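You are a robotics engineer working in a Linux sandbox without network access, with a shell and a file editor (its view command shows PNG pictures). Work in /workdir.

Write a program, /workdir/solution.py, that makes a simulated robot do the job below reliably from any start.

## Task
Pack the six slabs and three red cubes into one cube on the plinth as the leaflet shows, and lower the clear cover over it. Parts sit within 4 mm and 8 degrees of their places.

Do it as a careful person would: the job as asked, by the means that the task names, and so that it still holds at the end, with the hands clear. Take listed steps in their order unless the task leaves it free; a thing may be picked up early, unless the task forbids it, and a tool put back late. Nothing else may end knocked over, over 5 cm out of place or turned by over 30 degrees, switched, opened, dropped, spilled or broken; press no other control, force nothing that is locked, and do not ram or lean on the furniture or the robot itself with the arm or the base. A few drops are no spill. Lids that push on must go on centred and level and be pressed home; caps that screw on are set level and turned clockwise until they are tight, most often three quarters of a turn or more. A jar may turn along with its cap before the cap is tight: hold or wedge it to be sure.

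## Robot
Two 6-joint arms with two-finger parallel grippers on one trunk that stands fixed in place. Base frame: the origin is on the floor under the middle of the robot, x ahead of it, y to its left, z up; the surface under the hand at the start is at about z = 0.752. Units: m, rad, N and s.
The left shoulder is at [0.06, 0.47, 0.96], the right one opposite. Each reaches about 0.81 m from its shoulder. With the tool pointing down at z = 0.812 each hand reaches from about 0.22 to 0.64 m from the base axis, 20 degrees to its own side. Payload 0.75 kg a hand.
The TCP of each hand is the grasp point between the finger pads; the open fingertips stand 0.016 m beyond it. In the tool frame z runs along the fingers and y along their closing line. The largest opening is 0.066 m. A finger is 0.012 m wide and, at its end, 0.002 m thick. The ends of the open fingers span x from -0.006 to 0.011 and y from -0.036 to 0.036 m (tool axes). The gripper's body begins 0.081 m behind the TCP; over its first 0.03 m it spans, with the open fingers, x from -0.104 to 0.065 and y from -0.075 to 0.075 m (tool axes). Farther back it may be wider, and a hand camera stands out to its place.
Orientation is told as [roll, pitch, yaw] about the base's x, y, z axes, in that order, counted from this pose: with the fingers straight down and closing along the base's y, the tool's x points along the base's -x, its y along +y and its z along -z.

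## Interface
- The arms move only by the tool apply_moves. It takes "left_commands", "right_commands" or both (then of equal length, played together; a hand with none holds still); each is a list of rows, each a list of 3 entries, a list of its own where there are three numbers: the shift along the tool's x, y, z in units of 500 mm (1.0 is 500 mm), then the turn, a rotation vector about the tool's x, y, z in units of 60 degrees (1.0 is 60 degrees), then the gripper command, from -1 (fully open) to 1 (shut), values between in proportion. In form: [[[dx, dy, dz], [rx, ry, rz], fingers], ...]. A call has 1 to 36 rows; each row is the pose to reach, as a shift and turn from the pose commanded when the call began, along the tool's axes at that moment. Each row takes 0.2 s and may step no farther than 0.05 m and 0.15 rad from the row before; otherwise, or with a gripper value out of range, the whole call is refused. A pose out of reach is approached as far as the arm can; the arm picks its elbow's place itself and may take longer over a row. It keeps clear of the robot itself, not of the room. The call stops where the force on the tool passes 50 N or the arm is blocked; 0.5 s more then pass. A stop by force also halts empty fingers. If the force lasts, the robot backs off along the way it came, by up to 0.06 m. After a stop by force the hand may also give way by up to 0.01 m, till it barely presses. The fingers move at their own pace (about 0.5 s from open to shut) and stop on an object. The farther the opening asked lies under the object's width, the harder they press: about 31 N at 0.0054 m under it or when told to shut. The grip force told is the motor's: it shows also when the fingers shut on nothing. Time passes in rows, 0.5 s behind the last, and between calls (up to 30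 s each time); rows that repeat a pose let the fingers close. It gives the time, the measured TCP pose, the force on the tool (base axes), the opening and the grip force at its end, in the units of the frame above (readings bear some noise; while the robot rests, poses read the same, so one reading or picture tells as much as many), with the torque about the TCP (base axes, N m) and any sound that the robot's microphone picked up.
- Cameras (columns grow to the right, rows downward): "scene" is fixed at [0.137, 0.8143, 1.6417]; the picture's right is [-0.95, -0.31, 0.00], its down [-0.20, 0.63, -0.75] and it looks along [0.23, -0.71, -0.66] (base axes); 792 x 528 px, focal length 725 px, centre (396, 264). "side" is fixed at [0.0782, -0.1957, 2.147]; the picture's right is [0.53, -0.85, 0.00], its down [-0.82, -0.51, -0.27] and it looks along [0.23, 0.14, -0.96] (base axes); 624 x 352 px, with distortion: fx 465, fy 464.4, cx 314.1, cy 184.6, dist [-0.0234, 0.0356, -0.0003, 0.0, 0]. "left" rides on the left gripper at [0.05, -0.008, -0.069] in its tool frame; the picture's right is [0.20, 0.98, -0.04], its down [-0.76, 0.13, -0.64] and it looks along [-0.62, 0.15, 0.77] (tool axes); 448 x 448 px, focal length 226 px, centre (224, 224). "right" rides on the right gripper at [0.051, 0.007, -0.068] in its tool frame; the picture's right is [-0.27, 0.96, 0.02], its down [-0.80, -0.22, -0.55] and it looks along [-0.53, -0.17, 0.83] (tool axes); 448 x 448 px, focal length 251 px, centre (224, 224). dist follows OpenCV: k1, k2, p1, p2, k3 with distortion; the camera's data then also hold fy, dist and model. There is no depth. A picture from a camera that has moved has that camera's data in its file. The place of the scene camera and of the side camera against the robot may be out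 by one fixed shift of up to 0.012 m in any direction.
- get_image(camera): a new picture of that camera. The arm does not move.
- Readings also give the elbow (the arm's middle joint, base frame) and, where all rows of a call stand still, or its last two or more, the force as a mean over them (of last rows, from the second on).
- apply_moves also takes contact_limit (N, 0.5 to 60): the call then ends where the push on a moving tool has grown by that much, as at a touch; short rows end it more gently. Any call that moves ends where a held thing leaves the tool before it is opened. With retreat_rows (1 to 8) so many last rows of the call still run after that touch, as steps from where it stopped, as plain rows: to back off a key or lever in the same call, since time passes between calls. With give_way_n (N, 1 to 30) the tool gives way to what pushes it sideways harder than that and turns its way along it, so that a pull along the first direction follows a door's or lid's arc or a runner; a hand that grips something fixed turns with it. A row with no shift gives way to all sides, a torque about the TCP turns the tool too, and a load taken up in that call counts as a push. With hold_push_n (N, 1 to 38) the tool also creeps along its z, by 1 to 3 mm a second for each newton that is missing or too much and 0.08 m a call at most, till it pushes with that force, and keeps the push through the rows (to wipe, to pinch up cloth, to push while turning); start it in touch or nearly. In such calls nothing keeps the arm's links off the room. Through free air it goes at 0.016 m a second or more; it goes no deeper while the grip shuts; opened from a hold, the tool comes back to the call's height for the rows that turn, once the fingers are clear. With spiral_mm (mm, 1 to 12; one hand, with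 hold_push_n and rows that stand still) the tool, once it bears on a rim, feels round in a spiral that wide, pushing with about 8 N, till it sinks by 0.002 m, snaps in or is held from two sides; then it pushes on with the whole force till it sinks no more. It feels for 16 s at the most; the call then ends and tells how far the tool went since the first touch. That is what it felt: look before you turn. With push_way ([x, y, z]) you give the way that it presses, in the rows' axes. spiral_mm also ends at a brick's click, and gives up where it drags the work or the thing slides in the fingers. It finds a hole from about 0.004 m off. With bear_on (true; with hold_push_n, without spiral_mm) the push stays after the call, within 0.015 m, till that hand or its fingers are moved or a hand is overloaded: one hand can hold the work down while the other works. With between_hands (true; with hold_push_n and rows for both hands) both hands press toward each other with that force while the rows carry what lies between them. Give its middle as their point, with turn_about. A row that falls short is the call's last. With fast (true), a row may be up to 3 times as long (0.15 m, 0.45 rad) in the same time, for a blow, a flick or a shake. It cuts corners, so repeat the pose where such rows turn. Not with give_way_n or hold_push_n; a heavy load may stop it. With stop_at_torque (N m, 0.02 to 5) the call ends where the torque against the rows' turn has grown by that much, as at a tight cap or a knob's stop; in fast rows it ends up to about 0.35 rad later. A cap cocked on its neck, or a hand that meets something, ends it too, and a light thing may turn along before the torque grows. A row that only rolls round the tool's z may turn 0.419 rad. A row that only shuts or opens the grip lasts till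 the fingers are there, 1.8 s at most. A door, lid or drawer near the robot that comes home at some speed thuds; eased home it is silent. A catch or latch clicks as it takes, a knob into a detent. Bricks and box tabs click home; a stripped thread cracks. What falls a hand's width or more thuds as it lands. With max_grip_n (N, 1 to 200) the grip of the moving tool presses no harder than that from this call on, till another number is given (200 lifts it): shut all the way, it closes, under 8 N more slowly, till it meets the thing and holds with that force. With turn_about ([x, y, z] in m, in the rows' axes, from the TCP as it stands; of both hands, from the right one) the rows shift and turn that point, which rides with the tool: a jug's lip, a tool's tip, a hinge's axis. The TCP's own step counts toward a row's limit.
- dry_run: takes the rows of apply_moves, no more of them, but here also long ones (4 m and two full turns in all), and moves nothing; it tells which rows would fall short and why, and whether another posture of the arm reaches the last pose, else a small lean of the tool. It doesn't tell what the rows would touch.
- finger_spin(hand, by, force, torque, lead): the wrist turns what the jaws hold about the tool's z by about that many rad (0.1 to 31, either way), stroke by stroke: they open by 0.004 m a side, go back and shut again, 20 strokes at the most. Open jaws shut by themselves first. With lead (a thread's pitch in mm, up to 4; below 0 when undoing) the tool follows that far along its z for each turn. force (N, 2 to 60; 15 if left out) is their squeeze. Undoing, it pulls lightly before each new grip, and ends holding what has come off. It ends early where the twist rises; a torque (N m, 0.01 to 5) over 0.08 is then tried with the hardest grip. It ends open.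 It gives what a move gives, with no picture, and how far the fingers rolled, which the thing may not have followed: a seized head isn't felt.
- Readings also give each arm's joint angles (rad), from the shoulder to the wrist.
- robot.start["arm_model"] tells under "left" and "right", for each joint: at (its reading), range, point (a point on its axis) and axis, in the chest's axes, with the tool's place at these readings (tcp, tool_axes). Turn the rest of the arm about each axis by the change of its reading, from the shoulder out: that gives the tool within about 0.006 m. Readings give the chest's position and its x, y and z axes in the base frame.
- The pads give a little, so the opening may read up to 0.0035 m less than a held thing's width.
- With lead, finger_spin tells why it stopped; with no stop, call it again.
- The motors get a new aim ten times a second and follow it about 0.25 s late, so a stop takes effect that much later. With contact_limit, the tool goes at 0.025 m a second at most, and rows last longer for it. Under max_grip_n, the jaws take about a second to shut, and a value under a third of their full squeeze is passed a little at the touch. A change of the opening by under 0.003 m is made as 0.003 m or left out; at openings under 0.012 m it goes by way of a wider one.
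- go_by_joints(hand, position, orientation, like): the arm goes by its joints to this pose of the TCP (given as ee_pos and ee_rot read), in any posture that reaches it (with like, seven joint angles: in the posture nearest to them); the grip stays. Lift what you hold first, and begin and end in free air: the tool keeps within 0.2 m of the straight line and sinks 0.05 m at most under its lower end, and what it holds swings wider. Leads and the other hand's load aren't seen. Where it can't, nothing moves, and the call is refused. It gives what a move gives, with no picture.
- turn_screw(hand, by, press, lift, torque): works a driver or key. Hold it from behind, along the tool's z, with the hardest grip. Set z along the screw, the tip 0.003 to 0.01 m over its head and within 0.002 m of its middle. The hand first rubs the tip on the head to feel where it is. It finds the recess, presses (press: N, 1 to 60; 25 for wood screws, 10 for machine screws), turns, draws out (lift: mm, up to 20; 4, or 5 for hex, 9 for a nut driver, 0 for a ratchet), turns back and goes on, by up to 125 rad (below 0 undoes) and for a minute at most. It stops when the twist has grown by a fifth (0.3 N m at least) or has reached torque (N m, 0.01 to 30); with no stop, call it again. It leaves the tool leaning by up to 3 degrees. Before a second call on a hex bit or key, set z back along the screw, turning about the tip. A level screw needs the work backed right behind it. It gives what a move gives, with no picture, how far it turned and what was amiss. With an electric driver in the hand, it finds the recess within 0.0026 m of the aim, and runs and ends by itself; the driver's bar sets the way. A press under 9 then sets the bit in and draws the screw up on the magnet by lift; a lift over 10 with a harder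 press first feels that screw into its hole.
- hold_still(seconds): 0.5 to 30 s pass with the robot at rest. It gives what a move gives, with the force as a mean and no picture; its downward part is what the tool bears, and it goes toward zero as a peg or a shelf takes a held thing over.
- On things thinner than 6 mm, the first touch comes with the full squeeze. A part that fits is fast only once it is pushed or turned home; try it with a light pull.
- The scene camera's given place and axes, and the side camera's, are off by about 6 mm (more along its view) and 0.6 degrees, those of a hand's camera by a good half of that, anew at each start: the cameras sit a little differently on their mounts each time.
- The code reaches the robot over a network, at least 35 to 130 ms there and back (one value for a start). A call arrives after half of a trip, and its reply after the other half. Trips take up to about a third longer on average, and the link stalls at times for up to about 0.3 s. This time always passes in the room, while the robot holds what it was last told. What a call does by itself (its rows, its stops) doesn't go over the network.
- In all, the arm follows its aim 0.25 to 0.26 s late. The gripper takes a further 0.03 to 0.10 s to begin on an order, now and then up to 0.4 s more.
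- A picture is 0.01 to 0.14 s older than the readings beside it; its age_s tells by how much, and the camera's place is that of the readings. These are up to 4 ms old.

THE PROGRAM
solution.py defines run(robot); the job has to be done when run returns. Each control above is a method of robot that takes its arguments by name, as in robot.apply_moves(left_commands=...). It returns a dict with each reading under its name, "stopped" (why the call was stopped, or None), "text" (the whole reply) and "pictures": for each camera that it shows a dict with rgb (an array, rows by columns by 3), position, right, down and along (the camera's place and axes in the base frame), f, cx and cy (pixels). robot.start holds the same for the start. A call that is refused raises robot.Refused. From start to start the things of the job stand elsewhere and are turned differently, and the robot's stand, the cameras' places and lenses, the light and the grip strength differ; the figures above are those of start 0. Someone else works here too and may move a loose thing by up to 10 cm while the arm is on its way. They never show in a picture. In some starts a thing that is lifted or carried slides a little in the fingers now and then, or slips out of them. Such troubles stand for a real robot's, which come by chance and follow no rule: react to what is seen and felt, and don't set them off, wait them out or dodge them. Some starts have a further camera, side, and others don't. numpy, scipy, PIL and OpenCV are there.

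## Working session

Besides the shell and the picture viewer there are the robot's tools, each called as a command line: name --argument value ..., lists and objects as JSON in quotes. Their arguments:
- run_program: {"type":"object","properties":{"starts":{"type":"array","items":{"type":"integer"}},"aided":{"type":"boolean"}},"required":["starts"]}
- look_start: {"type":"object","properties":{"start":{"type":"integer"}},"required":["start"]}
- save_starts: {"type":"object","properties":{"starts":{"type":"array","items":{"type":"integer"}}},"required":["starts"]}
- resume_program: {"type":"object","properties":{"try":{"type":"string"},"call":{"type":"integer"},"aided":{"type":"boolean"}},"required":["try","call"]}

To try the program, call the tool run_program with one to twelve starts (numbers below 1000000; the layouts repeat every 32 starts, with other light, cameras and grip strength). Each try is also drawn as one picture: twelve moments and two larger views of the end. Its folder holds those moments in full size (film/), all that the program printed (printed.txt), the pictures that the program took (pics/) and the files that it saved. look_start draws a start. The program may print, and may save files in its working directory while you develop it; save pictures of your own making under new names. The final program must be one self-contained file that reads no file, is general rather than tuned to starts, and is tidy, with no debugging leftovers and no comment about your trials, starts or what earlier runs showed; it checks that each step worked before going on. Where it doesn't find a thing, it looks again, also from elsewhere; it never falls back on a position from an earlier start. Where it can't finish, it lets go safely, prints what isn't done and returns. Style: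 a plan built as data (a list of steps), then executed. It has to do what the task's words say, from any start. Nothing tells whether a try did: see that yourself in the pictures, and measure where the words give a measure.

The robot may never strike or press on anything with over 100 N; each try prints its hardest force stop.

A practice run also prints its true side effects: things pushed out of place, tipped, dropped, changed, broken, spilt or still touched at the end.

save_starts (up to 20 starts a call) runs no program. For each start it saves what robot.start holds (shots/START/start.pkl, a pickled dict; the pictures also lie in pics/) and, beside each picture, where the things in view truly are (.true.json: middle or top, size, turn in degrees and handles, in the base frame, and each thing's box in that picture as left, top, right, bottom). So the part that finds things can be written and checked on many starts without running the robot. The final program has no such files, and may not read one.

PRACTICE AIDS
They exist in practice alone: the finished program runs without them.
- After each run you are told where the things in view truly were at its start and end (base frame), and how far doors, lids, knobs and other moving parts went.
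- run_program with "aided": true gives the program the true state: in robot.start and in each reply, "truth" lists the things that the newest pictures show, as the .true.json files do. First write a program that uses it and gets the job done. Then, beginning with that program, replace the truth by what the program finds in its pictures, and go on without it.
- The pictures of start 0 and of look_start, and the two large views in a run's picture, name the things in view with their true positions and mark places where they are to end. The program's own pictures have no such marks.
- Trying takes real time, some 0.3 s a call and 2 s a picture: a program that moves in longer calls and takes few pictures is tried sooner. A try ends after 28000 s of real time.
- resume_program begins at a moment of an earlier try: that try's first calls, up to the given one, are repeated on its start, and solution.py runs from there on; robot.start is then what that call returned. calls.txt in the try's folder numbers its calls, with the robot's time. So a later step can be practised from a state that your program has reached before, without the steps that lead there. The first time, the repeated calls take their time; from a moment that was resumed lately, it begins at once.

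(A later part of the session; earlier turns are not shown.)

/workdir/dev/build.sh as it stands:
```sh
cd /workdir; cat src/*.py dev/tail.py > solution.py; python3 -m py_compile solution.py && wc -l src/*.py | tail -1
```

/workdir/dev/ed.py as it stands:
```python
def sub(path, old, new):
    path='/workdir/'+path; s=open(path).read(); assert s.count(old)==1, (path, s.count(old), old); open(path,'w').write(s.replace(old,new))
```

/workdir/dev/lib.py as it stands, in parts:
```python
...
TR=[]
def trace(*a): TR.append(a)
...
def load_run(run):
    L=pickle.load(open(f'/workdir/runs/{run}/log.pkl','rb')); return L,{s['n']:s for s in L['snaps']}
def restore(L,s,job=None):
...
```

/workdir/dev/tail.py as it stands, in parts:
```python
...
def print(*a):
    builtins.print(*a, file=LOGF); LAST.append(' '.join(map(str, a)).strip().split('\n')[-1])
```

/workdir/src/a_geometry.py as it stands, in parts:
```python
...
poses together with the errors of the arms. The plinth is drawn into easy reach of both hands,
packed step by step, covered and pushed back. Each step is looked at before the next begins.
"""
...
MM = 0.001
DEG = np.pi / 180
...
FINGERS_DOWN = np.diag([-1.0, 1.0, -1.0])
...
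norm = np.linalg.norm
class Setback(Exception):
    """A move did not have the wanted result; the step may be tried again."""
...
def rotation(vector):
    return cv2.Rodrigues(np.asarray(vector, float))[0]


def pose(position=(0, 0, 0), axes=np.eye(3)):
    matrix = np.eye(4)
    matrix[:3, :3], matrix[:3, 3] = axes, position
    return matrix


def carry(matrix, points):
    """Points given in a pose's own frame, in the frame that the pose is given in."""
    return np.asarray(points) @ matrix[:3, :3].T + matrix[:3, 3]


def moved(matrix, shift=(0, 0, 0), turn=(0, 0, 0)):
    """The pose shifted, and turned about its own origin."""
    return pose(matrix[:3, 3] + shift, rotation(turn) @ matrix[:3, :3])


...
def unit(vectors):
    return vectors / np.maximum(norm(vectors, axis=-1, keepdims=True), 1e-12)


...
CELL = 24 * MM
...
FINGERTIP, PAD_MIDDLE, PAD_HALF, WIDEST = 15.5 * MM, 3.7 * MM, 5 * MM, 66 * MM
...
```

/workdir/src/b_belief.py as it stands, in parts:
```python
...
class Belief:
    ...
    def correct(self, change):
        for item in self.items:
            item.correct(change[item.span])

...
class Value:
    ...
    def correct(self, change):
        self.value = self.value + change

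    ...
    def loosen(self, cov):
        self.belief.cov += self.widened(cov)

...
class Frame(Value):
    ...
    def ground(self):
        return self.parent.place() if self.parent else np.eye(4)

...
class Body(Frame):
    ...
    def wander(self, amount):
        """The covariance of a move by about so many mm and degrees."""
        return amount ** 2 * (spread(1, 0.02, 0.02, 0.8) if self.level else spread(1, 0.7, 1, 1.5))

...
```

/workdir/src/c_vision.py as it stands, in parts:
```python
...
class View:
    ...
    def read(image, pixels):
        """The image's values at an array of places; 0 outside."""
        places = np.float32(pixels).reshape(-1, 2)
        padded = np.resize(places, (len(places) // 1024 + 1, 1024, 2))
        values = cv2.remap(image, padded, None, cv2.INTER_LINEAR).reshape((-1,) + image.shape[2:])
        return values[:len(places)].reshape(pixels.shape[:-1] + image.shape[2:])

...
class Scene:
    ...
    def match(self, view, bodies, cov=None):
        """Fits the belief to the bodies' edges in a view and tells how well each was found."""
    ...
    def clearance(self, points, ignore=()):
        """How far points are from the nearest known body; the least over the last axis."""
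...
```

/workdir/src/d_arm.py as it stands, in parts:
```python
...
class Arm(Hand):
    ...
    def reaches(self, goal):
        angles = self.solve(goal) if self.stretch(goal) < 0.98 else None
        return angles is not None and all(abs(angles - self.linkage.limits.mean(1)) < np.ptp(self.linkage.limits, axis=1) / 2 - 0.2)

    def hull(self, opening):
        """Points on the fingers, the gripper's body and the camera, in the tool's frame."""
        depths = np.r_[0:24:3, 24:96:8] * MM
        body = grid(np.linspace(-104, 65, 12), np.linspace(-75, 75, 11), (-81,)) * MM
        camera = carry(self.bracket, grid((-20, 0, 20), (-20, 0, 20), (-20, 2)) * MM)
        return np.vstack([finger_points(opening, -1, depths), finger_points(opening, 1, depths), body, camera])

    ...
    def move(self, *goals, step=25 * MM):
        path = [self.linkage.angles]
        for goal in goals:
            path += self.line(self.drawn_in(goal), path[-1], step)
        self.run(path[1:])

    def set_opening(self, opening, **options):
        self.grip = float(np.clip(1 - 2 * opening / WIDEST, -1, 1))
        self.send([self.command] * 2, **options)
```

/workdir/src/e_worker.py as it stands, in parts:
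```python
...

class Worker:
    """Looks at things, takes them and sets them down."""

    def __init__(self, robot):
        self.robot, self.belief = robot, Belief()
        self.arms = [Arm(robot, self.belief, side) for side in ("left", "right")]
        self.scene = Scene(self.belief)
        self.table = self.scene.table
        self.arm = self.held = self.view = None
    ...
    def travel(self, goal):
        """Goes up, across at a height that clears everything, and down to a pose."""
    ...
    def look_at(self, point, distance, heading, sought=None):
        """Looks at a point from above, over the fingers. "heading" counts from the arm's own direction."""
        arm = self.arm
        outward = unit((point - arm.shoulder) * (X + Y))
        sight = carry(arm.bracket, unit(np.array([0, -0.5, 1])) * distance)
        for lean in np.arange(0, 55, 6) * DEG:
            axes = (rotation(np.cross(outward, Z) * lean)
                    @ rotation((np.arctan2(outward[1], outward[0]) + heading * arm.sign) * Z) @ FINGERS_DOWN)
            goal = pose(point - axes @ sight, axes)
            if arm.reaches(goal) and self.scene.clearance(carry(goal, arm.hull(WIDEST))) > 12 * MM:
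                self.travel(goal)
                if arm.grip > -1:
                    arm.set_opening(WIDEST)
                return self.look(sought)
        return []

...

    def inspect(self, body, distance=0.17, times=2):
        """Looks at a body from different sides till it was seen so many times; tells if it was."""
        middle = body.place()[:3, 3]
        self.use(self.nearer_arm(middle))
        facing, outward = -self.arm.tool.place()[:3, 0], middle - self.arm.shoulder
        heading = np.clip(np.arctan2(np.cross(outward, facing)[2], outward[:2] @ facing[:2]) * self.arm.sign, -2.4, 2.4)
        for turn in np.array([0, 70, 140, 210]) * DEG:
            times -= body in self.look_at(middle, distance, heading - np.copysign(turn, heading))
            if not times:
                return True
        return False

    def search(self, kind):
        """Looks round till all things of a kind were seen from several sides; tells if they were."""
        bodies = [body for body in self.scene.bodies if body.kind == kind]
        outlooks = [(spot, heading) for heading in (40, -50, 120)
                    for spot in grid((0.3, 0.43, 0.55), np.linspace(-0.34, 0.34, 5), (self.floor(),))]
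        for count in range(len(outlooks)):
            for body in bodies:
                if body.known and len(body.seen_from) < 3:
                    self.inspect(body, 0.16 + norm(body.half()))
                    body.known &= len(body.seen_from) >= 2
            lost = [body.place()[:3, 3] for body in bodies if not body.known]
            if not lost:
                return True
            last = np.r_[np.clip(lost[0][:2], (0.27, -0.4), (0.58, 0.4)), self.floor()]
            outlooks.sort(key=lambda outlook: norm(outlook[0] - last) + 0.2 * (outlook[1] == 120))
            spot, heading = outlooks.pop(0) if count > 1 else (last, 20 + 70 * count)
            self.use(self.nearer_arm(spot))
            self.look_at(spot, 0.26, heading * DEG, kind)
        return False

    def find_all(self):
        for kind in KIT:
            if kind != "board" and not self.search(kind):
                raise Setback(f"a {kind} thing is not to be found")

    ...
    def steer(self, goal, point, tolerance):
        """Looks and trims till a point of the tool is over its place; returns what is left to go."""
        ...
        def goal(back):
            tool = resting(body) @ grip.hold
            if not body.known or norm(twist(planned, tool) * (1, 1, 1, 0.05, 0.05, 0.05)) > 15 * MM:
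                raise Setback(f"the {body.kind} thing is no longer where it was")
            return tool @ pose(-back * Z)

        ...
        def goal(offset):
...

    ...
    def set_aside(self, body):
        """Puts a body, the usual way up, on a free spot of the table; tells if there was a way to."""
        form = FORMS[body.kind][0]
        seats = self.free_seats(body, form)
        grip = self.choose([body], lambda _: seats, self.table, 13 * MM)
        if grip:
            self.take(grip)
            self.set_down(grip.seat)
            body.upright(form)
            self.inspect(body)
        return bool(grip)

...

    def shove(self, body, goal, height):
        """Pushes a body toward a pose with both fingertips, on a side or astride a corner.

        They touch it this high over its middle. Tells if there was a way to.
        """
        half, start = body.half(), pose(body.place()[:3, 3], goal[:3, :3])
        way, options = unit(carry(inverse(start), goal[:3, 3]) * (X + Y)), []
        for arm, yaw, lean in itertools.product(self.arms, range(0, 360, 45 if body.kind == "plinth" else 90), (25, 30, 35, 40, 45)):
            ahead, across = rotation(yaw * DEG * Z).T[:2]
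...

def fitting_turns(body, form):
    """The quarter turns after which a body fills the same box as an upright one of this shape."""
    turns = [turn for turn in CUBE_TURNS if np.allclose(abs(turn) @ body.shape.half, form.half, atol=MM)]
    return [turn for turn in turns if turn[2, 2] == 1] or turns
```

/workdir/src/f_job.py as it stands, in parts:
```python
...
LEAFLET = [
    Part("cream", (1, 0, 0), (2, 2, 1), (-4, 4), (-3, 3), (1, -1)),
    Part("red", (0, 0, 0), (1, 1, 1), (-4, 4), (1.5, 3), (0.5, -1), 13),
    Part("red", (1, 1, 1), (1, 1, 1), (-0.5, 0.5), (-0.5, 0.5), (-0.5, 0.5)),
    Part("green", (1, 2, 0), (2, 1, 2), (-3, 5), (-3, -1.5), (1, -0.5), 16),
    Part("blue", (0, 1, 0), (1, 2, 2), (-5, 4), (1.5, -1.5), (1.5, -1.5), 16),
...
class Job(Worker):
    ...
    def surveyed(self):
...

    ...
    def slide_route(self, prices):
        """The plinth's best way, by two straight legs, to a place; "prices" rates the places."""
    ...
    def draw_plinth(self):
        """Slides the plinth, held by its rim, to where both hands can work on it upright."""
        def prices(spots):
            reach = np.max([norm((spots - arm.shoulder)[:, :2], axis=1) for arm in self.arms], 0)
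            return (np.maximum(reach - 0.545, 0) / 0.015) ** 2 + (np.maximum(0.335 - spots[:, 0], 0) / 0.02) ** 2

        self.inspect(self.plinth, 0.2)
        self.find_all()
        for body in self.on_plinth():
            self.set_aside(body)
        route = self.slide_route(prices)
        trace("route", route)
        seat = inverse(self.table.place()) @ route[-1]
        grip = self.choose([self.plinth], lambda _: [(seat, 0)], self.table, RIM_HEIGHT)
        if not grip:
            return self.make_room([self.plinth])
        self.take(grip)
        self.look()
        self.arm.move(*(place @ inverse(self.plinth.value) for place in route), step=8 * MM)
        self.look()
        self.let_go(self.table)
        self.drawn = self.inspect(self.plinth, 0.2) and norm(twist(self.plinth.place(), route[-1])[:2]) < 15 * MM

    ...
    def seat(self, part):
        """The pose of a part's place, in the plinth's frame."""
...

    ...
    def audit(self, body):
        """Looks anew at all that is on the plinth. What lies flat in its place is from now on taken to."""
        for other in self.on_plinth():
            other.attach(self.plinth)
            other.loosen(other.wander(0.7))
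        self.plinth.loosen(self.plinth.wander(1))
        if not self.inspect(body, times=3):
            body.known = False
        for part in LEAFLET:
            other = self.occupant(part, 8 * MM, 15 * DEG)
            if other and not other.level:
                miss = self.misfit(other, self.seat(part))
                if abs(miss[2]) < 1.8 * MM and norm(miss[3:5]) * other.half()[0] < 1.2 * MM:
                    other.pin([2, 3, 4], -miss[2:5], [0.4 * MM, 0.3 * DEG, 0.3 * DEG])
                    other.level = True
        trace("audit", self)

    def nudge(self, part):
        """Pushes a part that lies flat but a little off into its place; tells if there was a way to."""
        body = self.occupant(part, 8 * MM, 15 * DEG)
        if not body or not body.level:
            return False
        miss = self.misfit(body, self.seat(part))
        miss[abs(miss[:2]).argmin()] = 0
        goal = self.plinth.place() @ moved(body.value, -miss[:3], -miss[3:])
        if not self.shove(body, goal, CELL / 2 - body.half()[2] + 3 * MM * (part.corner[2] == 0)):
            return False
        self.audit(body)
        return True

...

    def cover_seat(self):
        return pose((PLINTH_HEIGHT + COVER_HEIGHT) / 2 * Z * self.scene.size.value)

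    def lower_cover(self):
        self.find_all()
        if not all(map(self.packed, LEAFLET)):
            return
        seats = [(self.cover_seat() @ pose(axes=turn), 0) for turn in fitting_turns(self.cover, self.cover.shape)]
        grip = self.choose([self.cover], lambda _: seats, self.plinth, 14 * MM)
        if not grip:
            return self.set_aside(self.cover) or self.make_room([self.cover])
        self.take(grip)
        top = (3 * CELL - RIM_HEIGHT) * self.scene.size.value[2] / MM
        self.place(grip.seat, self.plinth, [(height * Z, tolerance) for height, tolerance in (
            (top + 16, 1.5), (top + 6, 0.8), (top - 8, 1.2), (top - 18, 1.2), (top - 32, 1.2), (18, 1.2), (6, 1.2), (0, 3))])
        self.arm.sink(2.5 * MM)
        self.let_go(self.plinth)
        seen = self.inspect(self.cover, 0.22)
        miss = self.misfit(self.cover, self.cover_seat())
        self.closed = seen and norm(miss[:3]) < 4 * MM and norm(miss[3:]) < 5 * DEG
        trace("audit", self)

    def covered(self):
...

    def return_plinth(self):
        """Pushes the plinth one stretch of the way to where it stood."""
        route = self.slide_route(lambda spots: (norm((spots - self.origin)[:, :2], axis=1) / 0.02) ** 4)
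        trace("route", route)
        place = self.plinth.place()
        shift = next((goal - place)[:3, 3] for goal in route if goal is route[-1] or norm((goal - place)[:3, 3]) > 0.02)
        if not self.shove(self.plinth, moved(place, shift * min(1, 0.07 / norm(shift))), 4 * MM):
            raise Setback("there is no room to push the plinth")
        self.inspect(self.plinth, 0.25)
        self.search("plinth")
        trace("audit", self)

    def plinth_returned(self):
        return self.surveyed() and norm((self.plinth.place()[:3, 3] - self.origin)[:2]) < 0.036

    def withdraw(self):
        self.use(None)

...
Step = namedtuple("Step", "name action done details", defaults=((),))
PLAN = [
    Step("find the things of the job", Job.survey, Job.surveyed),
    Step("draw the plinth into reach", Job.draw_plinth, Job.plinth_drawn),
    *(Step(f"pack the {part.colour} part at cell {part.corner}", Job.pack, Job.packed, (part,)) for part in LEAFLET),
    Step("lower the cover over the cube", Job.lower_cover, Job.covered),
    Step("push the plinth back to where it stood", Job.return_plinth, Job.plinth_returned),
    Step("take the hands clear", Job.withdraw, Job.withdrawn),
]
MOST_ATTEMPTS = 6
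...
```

View /workdir/runs/007_start0/film.png

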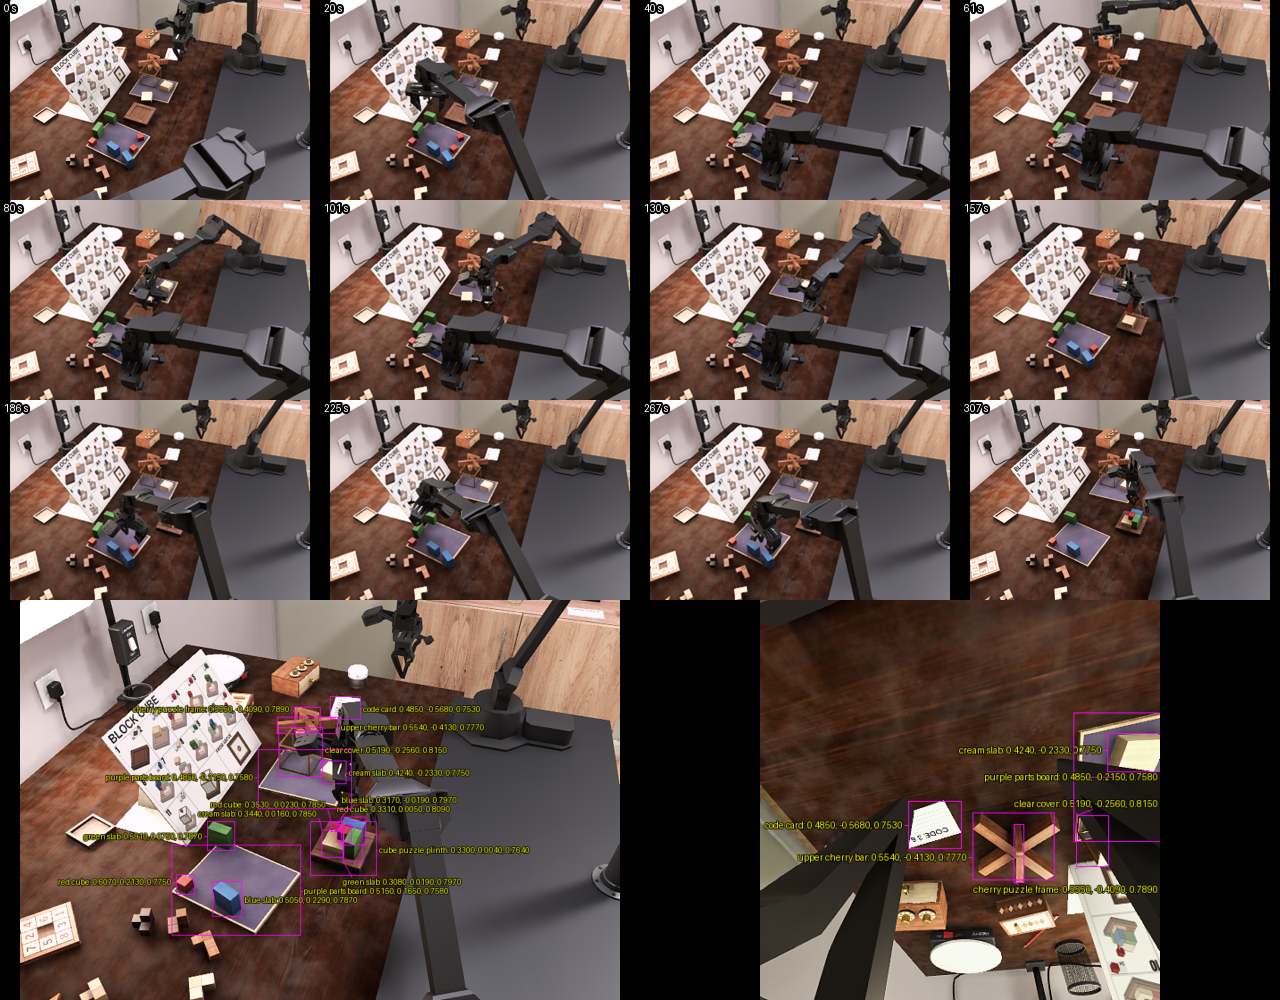

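```bash
cd /workdir && python3 - <<'EOF'
import sys; sys.path.insert(0,'dev')
from ed import sub
W='src/e_worker.py'
s=open(W).read()
i=s.index('    def shove(self'); j=s.index('def fitting_turns')
s=s[:i]+'''    def shove(self, body, goal):
        """Pushes a body toward a pose with both fingertips; tells if there was a way to."""
        start = pose(body.place()[:3, 3], goal[:3, :3])
        shift, options = (goal - start)[:3, 3] * (X + Y), []
        riders = [body] + [other for other in self.scene.bodies if other.parent is body]
        for arm, (hold, ahead, opening) in itertools.product(self.arms, pushes(body)):
            aim = unit(shift) @ goal[:3, :3] @ ahead
            ready, touch, end, back = (place @ moved(hold, -gap * MM * ahead) for place, gap in ((start, 10), (start, 0), (goal, 0), (goal, 10)))
            if aim > 0.7 and arm.reaches(ready) and arm.reaches(end):
                room = min(self.scene.clearance(carry(tool, arm.hull(opening)), ignored)
                           for tool, ignored in ((ready, []), (touch, [body]), (end, riders)))
                if room > 2.5 * MM:
                    cost = 0.01 / min(room, 0.01) + end[2, 2] - 20 * aim - 3 * abs(ahead).sum() + 0.3 * (arm is not self.arm)
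                    options.append((cost, arm, opening, ready, end, back))
        if options:
            _, arm, opening, ready, end, back = min(options, key=lambda option: option[0])
            trace("shove", arm.side, body.kind, shift * 1e3, ready[:3, 2] * 100, _)
            self.use(arm)
            self.travel(moved(ready, 60 * MM * Z))
            arm.set_opening(opening)
            arm.move(ready, step=10 * MM)
            self.steer(lambda: ready, FINGERTIP * Z, 3 * MM)
            arm.move(end, step=5 * MM)
            body.correct(np.r_[shift @ body.ground()[:3, :3], 0, 0, 0])
            body.loosen(body.wander(1 + norm(shift) / 0.02))
            arm.move(back, moved(back, 30 * MM * Z), step=8 * MM)
        return bool(options)


'''+s[j:]
open(W,'w').write(s)
sub(W,'''class Worker:''','''def pushes(body):
    """Ways to push a body low down, on a side or astride a corner: tool pose, direction, opening."""
    half, large = body.half(), body.kind == "plinth"
    for yaw, lean in itertools.product(range(0, 360, 45 if large else 90), range(10 if large else 25, 45, 5)):
        ahead, across, _ = rotation(yaw * DEG * Z).T
        opening = min(2 * abs(across) @ half - 14 * MM, WIDEST - 2 * MM)
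        spot = (15 * MM - half[2]) * Z - ahead * (abs(ahead) @ half - opening / 2 * (yaw % 90 > 0))
        axes = rotation(yaw * DEG * Z) @ rotation(-lean * DEG * Y) @ FINGERS_DOWN
        yield pose(spot - axes @ (PAD_MIDDLE - PAD_HALF, 0, FINGERTIP), axes), ahead, opening


class Worker:''')
J='src/f_job.py'
sub(J,"self.shove(body, goal, CELL / 2 - body.half()[2] + 3 * MM * (part.corner[2] == 0))","self.shove(body, goal)")
s=open(J).read()
i=s.index('    def return_plinth'); j=s.index('    def withdraw(')
s=s[:i]+s[j:]
s=s.replace('''    def cover_seat(self):''','''    def return_plinth(self):
        """Pushes the plinth one stretch of the way to where it stood."""
        self.find_all()
        route = self.slide_route(lambda spots: (norm((spots - self.origin)[:, :2], axis=1) / 0.03) ** 8)
        trace("route", route)
        place = self.plinth.place()
        shift = next((goal - place)[:3, 3] for goal in route if goal is route[-1] or norm((goal - place)[:3, 3]) > 0.02)
        if not any(self.shove(self.plinth, moved(place, shift * min(1, most / norm(shift)))) for most in (0.08, 0.03)):
            raise Setback("there is no room to push the plinth")
        self.audit(self.plinth)

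    def plinth_returned(self):
        return self.closed or self.surveyed() and norm((self.plinth.place()[:3, 3] - self.origin)[:2]) < 0.038

    def cover_seat(self):''')
open(J,'w').write(s)
sub(J,'''    Step("lower the cover over the cube", Job.lower_cover, Job.covered),
    Step("push the plinth back to where it stood", Job.return_plinth, Job.plinth_returned),
''','''    Step("push the plinth back to where it stood", Job.return_plinth, Job.plinth_returned),
    Step("lower the cover over the cube", Job.lower_cover, Job.covered),
''')
sub(J,"if not self.inspect(body, times=3):","if not self.inspect(body, 3):")
sub(J,"self.inspect(self.plinth, 0.2)\n","self.inspect(self.plinth)\n")
sub(J,"self.inspect(self.plinth, 0.2) and","self.inspect(self.plinth) and")
sub(J,"self.inspect(self.cover, 0.22)","self.inspect(self.cover)")
sub(W,"self.inspect(body, 0.16 + norm(body.half()))","self.inspect(body)")
sub(W,"def inspect(self, body, distance=0.17, times=2):","def inspect(self, body, times=2):")
sub(W,"self.look_at(middle, distance, heading - np.copysign(turn, heading))","self.look_at(middle, 0.14 + norm(body.half()), heading - np.copysign(turn, heading))")
sub(W,"""        sight = carry(arm.bracket, unit(np.array([0, -0.5, 1])) * distance)
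        for lean in np.arange(0, 55, 6) * DEG:
""","""        for farther, lean in itertools.product((0, 0.03, 0.07), np.arange(0, 55, 6) * DEG):
            sight = carry(arm.bracket, unit(np.array([0, -0.5, 1])) * (distance + farther))
""")
sub('src/a_geometry.py',"packed step by step, covered and pushed back.","packed step by step, pushed back and covered.")
EOF
cat > dev/t2.py <<'EOF'
from lib import *
L,S=load_run('007_start0'); j=restore(L,S[88])
j.origin=np.array([.478,-.009,.76])
class Stop(Exception): pass
def use(a): raise Stop
j.use=use; j.find_all=lambda:0
left=[b for b in j.scene.bodies]
for p in LEAFLET:
    b=next(b for b in left if b.kind==p.colour); left.remove(b); b.parent=j.plinth; b.value=j.seat(p)
for yaw in range(0,90,15):
    j.plinth.value=moved(j.plinth.value,turn=15*DEG*Z); t=time.time()
    try: j.return_plinth()
    except Stop: print(TR[-1],time.time()-t)
    except Setback as e: print(e)
print([s.done(j,*s.details) for s in PLAN])
EOF
bash dev/build.sh; cd dev; OPENBLAS_NUM_THREADS=1 python3 t2.py
```

```text
 1518 total
('shove', 'left', 'plinth', array([79.671, -7.243,  0.   ]), array([ 20.876, -14.018, -96.787]), np.float64(-21.168054369682352)) 0.2588016986846924
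('shove', 'left', 'plinth', array([ 79.328, -10.347,   0.   ]), array([ 15.74,  -5.32, -98.61]), np.float64(-23.13179929352691)) 0.2356126308441162
('shove', 'left', 'plinth', array([ 79.328, -10.347,   0.   ]), array([ 16.581,  -1.065, -98.61 ]), np.float64(-23.246372106213784)) 0.21947717666625977
('shove', 'left', 'plinth', array([79.671, -7.243,  0.   ]), array([ 16.292,   3.263, -98.61 ]), np.float64(-22.70162119233349)) 0.2400355339050293
('shove', 'right', 'plinth', array([79.671, -7.243,  0.   ]), array([ 15.643,  -5.901, -98.593]), np.float64(-21.384749787576627)) 0.2363274097442627
('shove', 'right', 'plinth', array([79.671, -7.243,  0.   ]), array([ 16.637,  -1.651, -98.593]), np.float64(-21.98202948115318)) 0.21692514419555664
[True, False, True, True, True, True, True, True, True, True, True, np.False_, False, False]
```

run_program --starts '[0,1,2,3,4,5]' --aided true

```text
start 0: the program ran to its end; ended at 1319 s after 883 calls; force stops 0; side effects: none; picture: runs/008_start0/film.png
truly, at the start (base frame, m): cube puzzle plinth middle [0.483, -0.007, 0.764], turned -95.0 degrees; cream slab middle [0.491, -0.121, 0.773], turned -77.0 degrees; red cube middle [0.435, 0.195, 0.775], turned 65.0 degrees; red cube middle [0.431, 0.13, 0.775], turned -50.0 degrees; green slab middle [0.608, 0.157, 0.787], turned -92.0 degrees; blue slab middle [0.505, 0.229, 0.787], turned 69.0 degrees; cream slab middle [0.424, -0.233, 0.775], turned 77.0 degrees; green slab middle [0.591, 0.075, 0.787], turned 173.0 degrees; blue slab middle [0.434, 0.257, 0.787], turned 52.0 degrees; red cube middle [0.607, 0.213, 0.775], turned 166.0 degrees; clear cover middle [0.519, -0.256, 0.815], turned 85.0 degrees; yellow square middle [0.471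, 0.678, 0.757], turned -52.0 degrees; purple small triangle middle [0.475, 0.753, 0.757], turned -12.0 degrees; purple parts board middle [0.485, -0.215, 0.758], turned -92.0 degrees; teal small triangle middle [0.471, 0.603, 0.766], turned -82.0 degrees; blue large triangle middle [0.58, 0.761, 0.757], turned -89.0 degrees
truly, at the end (base frame, m): cube puzzle plinth middle [0.356, -0.006, 0.764], turned -96.0 degrees; cream slab middle [0.367, -0.02, 0.785], turned -96.0 degrees; red cube middle [0.329, -0.029, 0.785], turned 84.0 degrees; red cube middle [0.355, -0.005, 0.809], turned -96.0 degrees; green slab middle [0.37, 0.018, 0.797], turned 174.0 degrees; blue slab middle [0.38, -0.021, 0.822], turned 174.0 degrees; cream slab middle [0.342, 0.009, 0.834], turned 85.0 degrees; green slab middle [0.34, -0.029, 0.822], turned 174.0 degrees; blue slab middle [0.332, 0.009, 0.797], turned -6.0 degrees; red cube middle [0.385, 0.017, 0.834], turned 84.0 degrees; clear cover middle [0.519, -0.256, 0.815], turned 85.0 degrees; small corner cube piece middle [0.473, 0.406, 0.763], turned -59.0 degrees; zigzag cube piece middle [0.488, 0.51, 0.763], turned -148.0 degrees; ell-shaped cube piece middle [0.505, 0.33, 0.763], turned -46.0 degrees; cherry puzzle frame middle [0.555, -0.409, 0.789], turned -8.0 degrees; teal small triangle middle [0.471, 0.603, 0.766], turned -82.0 degrees
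truly, parts that move: sliding lid of the secret box slides from 0 (shut) to 73 (open) mm: 0 at the start, 0 to 0 on the way, 0 at the end
done 335 Not done: pack the cream part at cell (1, 0, 0); push the plinth back to where it stood; lower the cover over the cube

start 1: the program ran to its end; ended at 504 s after 361 calls; force stops 0; side effects: none; picture: runs/008_start1/film.png
truly, at the start (base frame, m): cube puzzle plinth middle [0.482, -0.02, 0.761], turned 168.0 degrees; cream slab middle [0.437, -0.171, 0.772], turned -108.0 degrees; red cube middle [0.417, 0.141, 0.772], turned 27.0 degrees; red cube middle [0.392, 0.18, 0.761], turned -53.0 degrees; green slab middle [0.448, 0.209, 0.784], turned -40.0 degrees; blue slab middle [0.581, 0.243, 0.784], turned -143.0 degrees; cream slab middle [0.368, -0.283, 0.766], turned 136.0 degrees; green slab middle [0.551, 0.199, 0.784], turned 154.0 degrees; blue slab middle [0.502, 0.175, 0.784], turned -95.0 degrees; red cube middle [0.487, 0.105, 0.772], turned -83.0 degrees; clear cover middle [0.505, -0.207, 0.809], turned -109.0 degrees; purple parts board middle [0.487, -0.207, 0.755], turned -112.0 degrees; cherry puzzle frame middle [0.511, -0.398, 0.784], turned -9.0 degrees; upper cherry bar middle [0.511, -0.402, 0.773], turned 36.0 degrees; lower cherry bar middle [0.51, -0.402, 0.773], turned -54.0 degrees; purple parts board middle [0.503, 0.175, 0.755], turned -99.0 degrees
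truly, at the end (base frame, m): cube puzzle plinth middle [0.349, -0.02, 0.761], turned 168.0 degrees; cream slab middle [0.359, -0.034, 0.78], turned 78.0 degrees; red cube middle [0.35, -0.021, 0.803], turned 169.0 degrees; red cube middle [0.392, 0.18, 0.761], turned -53.0 degrees; green slab middle [0.448, 0.209, 0.784], turned -40.0 degrees; blue slab middle [0.33, -0.005, 0.792], turned 168.0 degrees; cream slab middle [0.368, -0.283, 0.766], turned 136.0 degrees; green slab middle [0.366, 0.0, 0.792], turned -12.0 degrees; blue slab middle [0.502, 0.175, 0.784], turned -95.0 degrees; red cube middle [0.323, -0.039, 0.78], turned 78.0 degrees; clear cover middle [0.505, -0.207, 0.809], turned -109.0 degrees; small corner cube piece middle [0.445, 0.427, 0.759], turned -122.0 degrees; ell-shaped cube piece middle [0.454, 0.342, 0.769], turned -116.0 degrees; zigzag cube piece middle [0.457, 0.513, 0.759], turned -94.0 degrees; cherry puzzle frame middle [0.511, -0.398, 0.784], turned -9.0 degrees; code card middle [0.439, -0.556, 0.75], turned -84.0 degrees
truly, parts that move: sliding lid of the secret box slides from 0 (shut) to 66 (open) mm: 0 at the start, 0 to 0 on the way, 0 at the end; end panel of the secret box slides from 0 (shut) to 9 (open) mm: 0 at the start, 0 to 0 on the way, 0 at the end
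done 135 Not done: pack the cream part at cell (0, 1, 2); pack the green part at cell (0, 0, 1); pack the blue part at cell (2, 0, 1); pack the red part at cel

start 2: the program ran to its end; ended at 409 s after 286 calls; force stops 0; side effects: none; picture: runs/008_start2/film.png
truly, at the start (base frame, m): cube puzzle plinth middle [0.392, 0.046, 0.769], turned -13.0 degrees; cream slab middle [0.398, -0.078, 0.78], turned 71.0 degrees; red cube middle [0.604, 0.28, 0.78], turned -28.0 degrees; red cube middle [0.384, 0.201, 0.769], turned 19.0 degrees; green slab middle [0.532, 0.211, 0.791], turned 10.0 degrees; blue slab middle [0.454, 0.225, 0.791], turned -22.0 degrees; cream slab middle [0.414, -0.226, 0.78], turned -6.0 degrees; green slab middle [0.602, 0.208, 0.791], turned -127.0 degrees; blue slab middle [0.452, 0.293, 0.791], turned 157.0 degrees; red cube middle [0.427, 0.147, 0.78], turned -172.0 degrees; clear cover middle [0.509, -0.189, 0.817], turned -141.0 degrees; purple parts board middle [0.427, -0.146, 0.763], turned -58.0 degrees; purple parts board middle [0.514, 0.221, 0.763], turned -99.0 degrees; ell-shaped cube piece middle [0.472, 0.389, 0.768], turned -72.0 degrees; cherry puzzle frame middle [0.503, -0.35, 0.795], turned -11.0 degrees; upper cherry bar middle [0.502, -0.354, 0.782], turned 34.0 degrees
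truly, at the end (base frame, m): cube puzzle plinth middle [0.335, 0.01, 0.769], turned -11.0 degrees; cream slab middle [0.398, -0.078, 0.78], turned 71.0 degrees; red cube middle [0.604, 0.28, 0.78], turned -28.0 degrees; red cube middle [0.335, 0.009, 0.813], turned -55.0 degrees; green slab middle [0.351, 0.03, 0.801], turned 169.0 degrees; blue slab middle [0.315, 0.026, 0.801], turned 169.0 degrees; cream slab middle [0.345, -0.004, 0.789], turned 169.0 degrees; green slab middle [0.602, 0.208, 0.791], turned -127.0 degrees; blue slab middle [0.452, 0.293, 0.791], turned 157.0 degrees; red cube middle [0.308, -0.009, 0.789], turned -11.0 degrees; clear cover middle [0.509, -0.189, 0.817], turned -141.0 degrees; small corner cube piece middle [0.452, 0.472, 0.778], turned -135.0 degrees; code card middle [0.424, -0.506, 0.759], turned -87.0 degrees; ell-shaped cube piece middle [0.472, 0.389, 0.768], turned -72.0 degrees; cherry puzzle frame middle [0.503, -0.35, 0.795], turned -11.0 degrees; upper cherry bar middle [0.502, -0.354, 0.782], turned 34.0 degrees
truly, parts that move: sliding lid of the secret box slides from 0 (shut) to 68 (open) mm: 0 at the start, 0 to 0 on the way, 0 at the end
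done 105 Not done: pack the cream part at cell (0, 1, 2); pack the green part at cell (0, 0, 1); pack the blue part at cell (2, 0, 1); pack the red part at cel

start 3: the program ran to its end; ended at 1913 s after 932 calls; force stops 0; side effects: none; picture: runs/008_start3/film.png
truly, at the start (base frame, m): cube puzzle plinth middle [0.408, -0.04, 0.754], turned -165.0 degrees; cream slab middle [0.432, -0.18, 0.765], turned 8.0 degrees; red cube middle [0.469, 0.046, 0.754], turned 148.0 degrees; red cube middle [0.427, 0.2, 0.765], turned 101.0 degrees; green slab middle [0.486, 0.16, 0.777], turned -165.0 degrees; blue slab middle [0.478, 0.215, 0.777], turned 15.0 degrees; cream slab middle [0.406, -0.259, 0.765], turned -58.0 degrees; green slab middle [0.582, 0.136, 0.777], turned 151.0 degrees; blue slab middle [0.561, 0.212, 0.777], turned -119.0 degrees; red cube middle [0.526, 0.119, 0.765], turned -152.0 degrees; clear cover middle [0.539, -0.259, 0.805], turned 39.0 degrees; purple parts board middle [0.475, -0.223, 0.747], turned -94.0 degrees; purple parts board middle [0.506, 0.161, 0.747], turned -88.0 degrees; ell-shaped cube piece middle [0.464, 0.307, 0.751], turned -85.0 degrees; cherry puzzle frame middle [0.547, -0.424, 0.778], turned -7.0 degrees; upper cherry bar middle [0.547, -0.428, 0.766], turned 38.0 degrees
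truly, at the end (base frame, m): cube puzzle plinth middle [0.343, 0.005, 0.754], turned -164.0 degrees; cream slab middle [0.359, -0.004, 0.775], turned -164.0 degrees; red cube middle [0.344, 0.004, 0.8], turned -164.0 degrees; red cube middle [0.326, -0.027, 0.775], turned -74.0 degrees; green slab middle [0.349, 0.033, 0.787], turned 16.0 degrees; blue slab middle [0.316, 0.01, 0.787], turned 16.0 degrees; cream slab middle [0.29, 0.18, 0.754], turned 163.0 degrees; green slab middle [0.34, -0.024, 0.812], turned -164.0 degrees; blue slab middle [0.561, 0.212, 0.777], turned -119.0 degrees; red cube middle [0.526, 0.119, 0.765], turned -152.0 degrees; clear cover middle [0.539, -0.259, 0.805], turned 39.0 degrees; small corner cube piece middle [0.442, 0.385, 0.751], turned -83.0 degrees; zigzag cube piece middle [0.458, 0.481, 0.751], turned -99.0 degrees; ell-shaped cube piece middle [0.464, 0.307, 0.751], turned -85.0 degrees; cherry puzzle frame middle [0.547, -0.424, 0.778], turned -7.0 degrees; teal small triangle middle [0.442, 0.585, 0.745], turned -81.0 degrees
truly, parts that move: sliding lid of the secret box slides from 0 (shut) to 67 (open) mm: 0 at the start, 0 to 0 on the way, 0 at the end
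done 368 Not done: pack the cream part at cell (1, 0, 0); pack the red part at cell (0, 0, 0); pack the cream part at cell (0, 1, 2); pack the blue part at cel

start 4: the program ran to its end; ended at 784 s after 586 calls; force stops 0; side effects: cube side0 is still touched; picture: runs/008_start4/film.png
truly, at the start (base frame, m): cube puzzle plinth middle [0.454, 0.068, 0.755], turned 67.0 degrees; cream slab middle [0.422, -0.088, 0.765], turned 50.0 degrees; red cube middle [0.553, 0.284, 0.765], turned 8.0 degrees; red cube middle [0.492, 0.312, 0.765], turned 74.0 degrees; green slab middle [0.595, 0.271, 0.777], turned 105.0 degrees; blue slab middle [0.415, 0.254, 0.777], turned -3.0 degrees; cream slab middle [0.467, -0.157, 0.765], turned -117.0 degrees; green slab middle [0.596, 0.182, 0.777], turned -75.0 degrees; blue slab middle [0.509, 0.261, 0.777], turned -170.0 degrees; red cube middle [0.415, 0.199, 0.765], turned -65.0 degrees; clear cover middle [0.566, -0.164, 0.803], turned 97.0 degrees; ell-shaped cube piece middle [0.454, 0.403, 0.754], turned -58.0 degrees; purple parts board middle [0.51, 0.239, 0.748], turned -103.0 degrees; left-screw cube piece middle [0.549, 0.366, 0.765], turned 22.0 degrees; small corner cube piece middle [0.421, 0.485, 0.754], turned -70.0 degrees; three-way cube piece middle [0.618, 0.427, 0.765], turned -116.0 degrees
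truly, at the end (base frame, m): cube puzzle plinth middle [0.341, 0.0, 0.755], turned 69.0 degrees; cream slab middle [0.331, 0.016, 0.821], turned 159.0 degrees; red cube middle [0.341, 0.001, 0.798], turned -21.0 degrees; red cube middle [0.492, 0.312, 0.765], turned 74.0 degrees; green slab middle [0.361, 0.018, 0.786], turned -21.0 degrees; blue slab middle [0.283, 0.178, 0.767], turned 89.0 degrees; cream slab middle [0.349, -0.015, 0.774], turned 69.0 degrees; green slab middle [0.318, -0.017, 0.809], turned 160.0 degrees; blue slab middle [0.323, 0.019, 0.786], turned -21.0 degrees; red cube middle [0.312, -0.014, 0.774], turned -21.0 degrees; clear cover middle [0.566, -0.164, 0.803], turned 97.0 degrees; purple parts board middle [0.51, 0.239, 0.748], turned -103.0 degrees; ell-shaped cube piece middle [0.454, 0.403, 0.754], turned -58.0 degrees; code card middle [0.515, -0.491, 0.745], turned -80.0 degrees; left-screw cube piece middle [0.549, 0.366, 0.765], turned 22.0 degrees; small corner cube piece middle [0.421, 0.485, 0.754], turned -70.0 degrees
truly, parts that move: timer dial turns from 0 (shut) to 355 (open) degrees: 0 at the start, 0 to 0 on the way, 0 at the end
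done 216 Not done: pack the cream part at cell (1, 0, 0); pack the cream part at cell (0, 1, 2); pack the green part at cell (0, 0, 1); pack the blue part at c

start 5: the program ran to its end; ended at 886 s after 590 calls; force stops 0; side effects: none; picture: runs/008_start5/film.png
truly, at the start (base frame, m): cube puzzle plinth middle [0.492, -0.054, 0.755], turned -13.0 degrees; cream slab middle [0.387, -0.199, 0.766], turned 81.0 degrees; red cube middle [0.387, 0.15, 0.766], turned -161.0 degrees; red cube middle [0.369, 0.097, 0.766], turned -58.0 degrees; green slab middle [0.553, 0.114, 0.777], turned 53.0 degrees; blue slab middle [0.455, 0.183, 0.777], turned -67.0 degrees; cream slab middle [0.387, -0.29, 0.766], turned 117.0 degrees; green slab middle [0.524, 0.042, 0.777], turned -24.0 degrees; blue slab middle [0.451, 0.123, 0.777], turned 5.0 degrees; red cube middle [0.452, 0.064, 0.766], turned 131.0 degrees; clear cover middle [0.511, -0.191, 0.803], turned 124.0 degrees; purple parts board middle [0.468, 0.116, 0.749], turned -101.0 degrees; ell-shaped cube piece middle [0.42, 0.288, 0.763], turned -98.0 degrees; left-screw cube piece middle [0.492, 0.269, 0.762], turned 161.0 degrees; purple parts board middle [0.464, -0.238, 0.749], turned -91.0 degrees; small corner cube piece middle [0.38, 0.379, 0.753], turned -103.0 degrees
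truly, at the end (base frame, m): cube puzzle plinth middle [0.33, -0.017, 0.755], turned -15.0 degrees; cream slab middle [0.339, -0.032, 0.774], turned -105.0 degrees; red cube middle [0.303, -0.034, 0.774], turned -15.0 degrees; red cube middle [0.332, -0.018, 0.797], turned 75.0 degrees; green slab middle [0.348, 0.001, 0.785], turned -15.0 degrees; blue slab middle [0.312, -0.001, 0.785], turned 165.0 degrees; cream slab middle [0.325, -0.004, 0.819], turned -105.0 degrees; green slab middle [0.314, -0.037, 0.808], turned -14.0 degrees; blue slab middle [0.309, 0.3, 0.766], turned 90.0 degrees; red cube middle [0.396, 0.098, 0.766], turned 132.0 degrees; clear cover middle [0.511, -0.191, 0.803], turned 124.0 degrees; zigzag cube piece middle [0.392, 0.443, 0.754], turned -45.0 degrees; small corner cube piece middle [0.38, 0.379, 0.753], turned -103.0 degrees; teal small triangle middle [0.369, 0.559, 0.748], turned -78.0 degrees; tee-shaped cube piece middle [0.471, 0.472, 0.754], turned -34.0 degrees; ell-shaped cube piece middle [0.42, 0.288, 0.763], turned -98.0 degrees
done 218 Not done: pack the blue part at cell (2, 0, 1); pack the red part at cell (2, 2, 2); push the plinth back to where it stood; lower the cover over the
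```

```bash
cd /workdir && cat > dev/sum.py <<'EOF'
# sum.py RUN [from_pic [to_pic]] : trace without the picture lines
import sys,re
lo=int(sys.argv[2]) if len(sys.argv)>2 else 0; hi=int(sys.argv[3]) if len(sys.argv)>3 else 1e9
n=0
for l in open(f'/workdir/runs/{sys.argv[1]}/trace.txt'):
    m=re.match(r'\s+#(\d+)',l)
    if m: n=int(m[1]); continue
    if not lo<=n<=hi or l.strip().startswith(('miss','calib')): continue
    l=l.rstrip().replace('pack the ','').replace(' part at cell','')
    print((f'#{n} ' if not l.startswith(' ') else '')+l[:260])
EOF
python3 dev/sum.py 008_start0 85 230; echo; python3 dev/sum.py 008_start1 | grep -v "SEEN\|gripped" | cut -c1-170
```

```text
  SEEN [345.7 -1.6] cr[0.6 -0.9 0.9] y0 t0 re[1.0 -1.0 0.3] y-0 t0 re[-0.4 -0.8 0.2] y1 t0
  TRUE [350.0 0.0] cr[1.1 -0.4 0.5] y0 t0 re[1.0 -0.0 0.5] y0 t0 re[-1.0 -0.1 -0.1] y1 t0
#87 STEP green (1, 2, 0) call 230 k 1.024
  grip left green [603.1 155.1 785.8] lean 18 18 w [48.8 62.8] cost 1.4
  gripped [48.8 47.6]
  SEEN [345.6 -1.7] re[0.5 -0.4 0.5] y-0 t0 re[0.0 -0.9 -0.0] y1 t0 gr[1.2 -0.9 0.1] y-0 t0
  TRUE [350.0 0.0] cr[1.1 -0.4 0.5] y0 t0 re[1.0 -0.0 0.5] y0 t0 re[-1.0 -0.1 -0.1] y1 t0 gr[0.2 -0.1 0.2] y0 t0
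#101 STEP cream (1, 0, 0) call 270 k 1.024
  grip right red [345.1 -1.0 808.3] lean 10 10 w [24.2 38.2] cost 1.2
  gripped [24.2 23.2]
#140 STEP cream (1, 0, 0) call 360 k 1.026
  grip left green [360.9 22.1 795.9] lean 0 -0 w [24.2 38.2] cost 1.3
  gripped [24.2 23.2]
#150 STEP cream (1, 0, 0) call 389 k 1.026
  grip left red [319.5 -23.8 783.8] lean 0 -0 w [24.2 38.2] cost 1.0
  gripped [24.2 23.2]
#160 STEP cream (1, 0, 0) call 418 k 1.026
  grip right cream [356.1 -27.4 772.0] lean 45 -45 w [48.8 62.8] cost 5.2
  gripped [48.8 47.6]
#167 Setback in 'cream (1, 0, 0)': the cream thing caught on something
#167 STEP cream (1, 0, 0) call 438 k 1.026
  grip right cream [278.9 -286.5 764.2] lean 0 0 w [48.8 62.8] cost 0.7
  gripped [48.8 47.6]
  SEEN [347.7 -1.3] cr[0.6 -0.7 0.6] y-0 t0
  TRUE [352.0 0.0] cr[0.9 -0.6 0.5] y0 t0
#190 STEP red (0, 0, 0) call 499 k 1.026
  grip right red [282.5 -149.9 763.5] lean 0 0 w [24.2 38.2] cost 0.7
  gripped [24.2 23.2]
  SEEN [349.0 -1.1] cr[0.7 2.5 0.8] y0 t0 re[0.2 1.2 0.1] y-0 t0
  TRUE [353.0 0.0] cr[0.6 2.4 0.5] y0 t0 re[0.5 1.4 0.5] y0 t0
#207 STEP red (1, 1, 1) call 542 k 1.026
  grip left red [311.4 299.5 764.3] lean 0 0 w [24.2 38.2] cost 1.0
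  gripped [24.2 23.2]
  SEEN [349.0 -1.3] cr[0.9 2.2 0.7] y-0 t0 re[0.0 1.0 0.1] y-0 t0 re[1.8 -0.5 0.2] y1 t0
  TRUE [353.0 0.0] cr[0.6 2.4 0.5] y0 t0 re[0.5 1.4 0.5] y0 t0 re[2.0 0.2 -0.1] y1 t0
#219 STEP green (1, 2, 0) call 576 k 1.025
  grip left green [280.4 179.8 776.7] lean 0 0 w [48.8 62.8] cost 0.7
  gripped [48.8 47.6]

#0 STEP find the things of the job call 0 k 1.000
#27 STEP draw the plinth into reach call 74 k 0.974
  route [482.9 -15.2] [332.9 -3.2] [332.9 -3.2]
  grip right plinth [482.9 -15.2 761.1] lean 10 -10 w [18.1 32.1] cost 0.8
#38 STEP cream (1, 0, 0) call 105 k 0.974
  grip right cream [439.1 -166.1 773.4] lean 0 -0 w [46.4 60.4] cost 0.7
  TRUE [340.0 -13.0] cr[0.2 0.1 -0.5] y0 t0
#55 STEP red (0, 0, 0) call 147 k 0.973
  grip left red [487.0 110.0 772.6] lean 0 -0 w [23.0 37.0] cost 1.0
  TRUE [343.0 -14.0] cr[0.3 0.0 -0.4] y0 t0 re[0.1 -0.5 -0.4] y0 t0
#71 STEP red (1, 1, 1) call 189 k 0.972
  grip left red [417.0 144.1 773.6] lean 0 -0 w [22.9 36.9] cost 0.7
  TRUE [343.0 -14.0] cr[0.3 0.0 -0.4] y0 t0 re[0.1 -0.5 -0.4] y0 t0 re[-1.6 2.7 -0.7] y0 t0
#86 STEP green (1, 2, 0) call 228 k 0.972
  grip left green [550.8 203.0 786.1] lean 0 -0 w [46.2 60.2] cost 0.7
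  TRUE [343.0 -14.0] cr[0.3 0.0 -0.4] y0 t0 re[0.1 -0.5 -0.4] y0 t0 re[-1.0 -0.2 -0.7] y0 t0 gr[-1.8 0.5 -0.1] y0 t0
#102 STEP blue (0, 1, 0) call 269 k 0.971
  grip left blue [580.6 247.0 786.6] lean 0 0 w [46.2 60.2] cost 0.7
  TRUE [349.0 -20.0] cr[1.0 0.0 -0.4] y0 t0 re[1.8 -0.7 -0.4] y0 t0 re[1.2 -0.8 -0.7] y1 t0 gr[0.8 -0.2 -0.1] y-0 t0 bl[1.6 -0.9 -0.1] y0 t0
#118 STEP cream (0, 1, 2) call 310 k 0.970
  grip right cream [698.8 -391.3 834.7] lean 25 -25 w [46.2 60.2] cost 1.8
#120 Setback in 'cream (0, 1, 2)': the cream thing is no longer where it was
#120 STEP cream (0, 1, 2) call 317 k 0.970
  grip right cream [683.0 -393.4 833.3] lean 32 -32 w [46.2 60.2] cost 2.0
#126 Setback in 'cream (0, 1, 2)': the fingers landed on something
#126 STEP cream (0, 1, 2) call 330 k 0.971
  grip right cream [678.7 -395.2 819.8] lean 18 -18 w [46.2 60.2] cost 1.1
#130 Setback in 'cream (0, 1, 2)': the fingers did not get it square
#130 STEP cream (0, 1, 2) call 342 k 0.971
  grip right cream [683.4 -394.9 829.7] lean 39 -45 w [46.2 60.2] cost 5.1
#131 Setback in 'cream (0, 1, 2)': the cream thing is no longer where it was
#131 STEP cream (0, 1, 2) call 345 k 0.971
  grip right cream [668.7 -397.8 826.6] lean 18 -18 w [46.2 60.2] cost 3.1
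#134 Setback in 'cream (0, 1, 2)': the fingers did not get it square
#134 STEP cream (0, 1, 2) call 355 k 0.972
  grip right cream [677.2 -396.1 828.4] lean 45 45 w [46.3 60.3] cost 3.3
#135 Setback in 'cream (0, 1, 2)': the cream thing is no longer where it was
#135 STEP cream (0, 1, 2) call 359 k 0.972
#135 Not done: cream (0, 1, 2); green (0, 0, 1); blue (2, 0, 1); red (2, 2, 2); push the plinth back to where it stood; lower the cover over the cube
```

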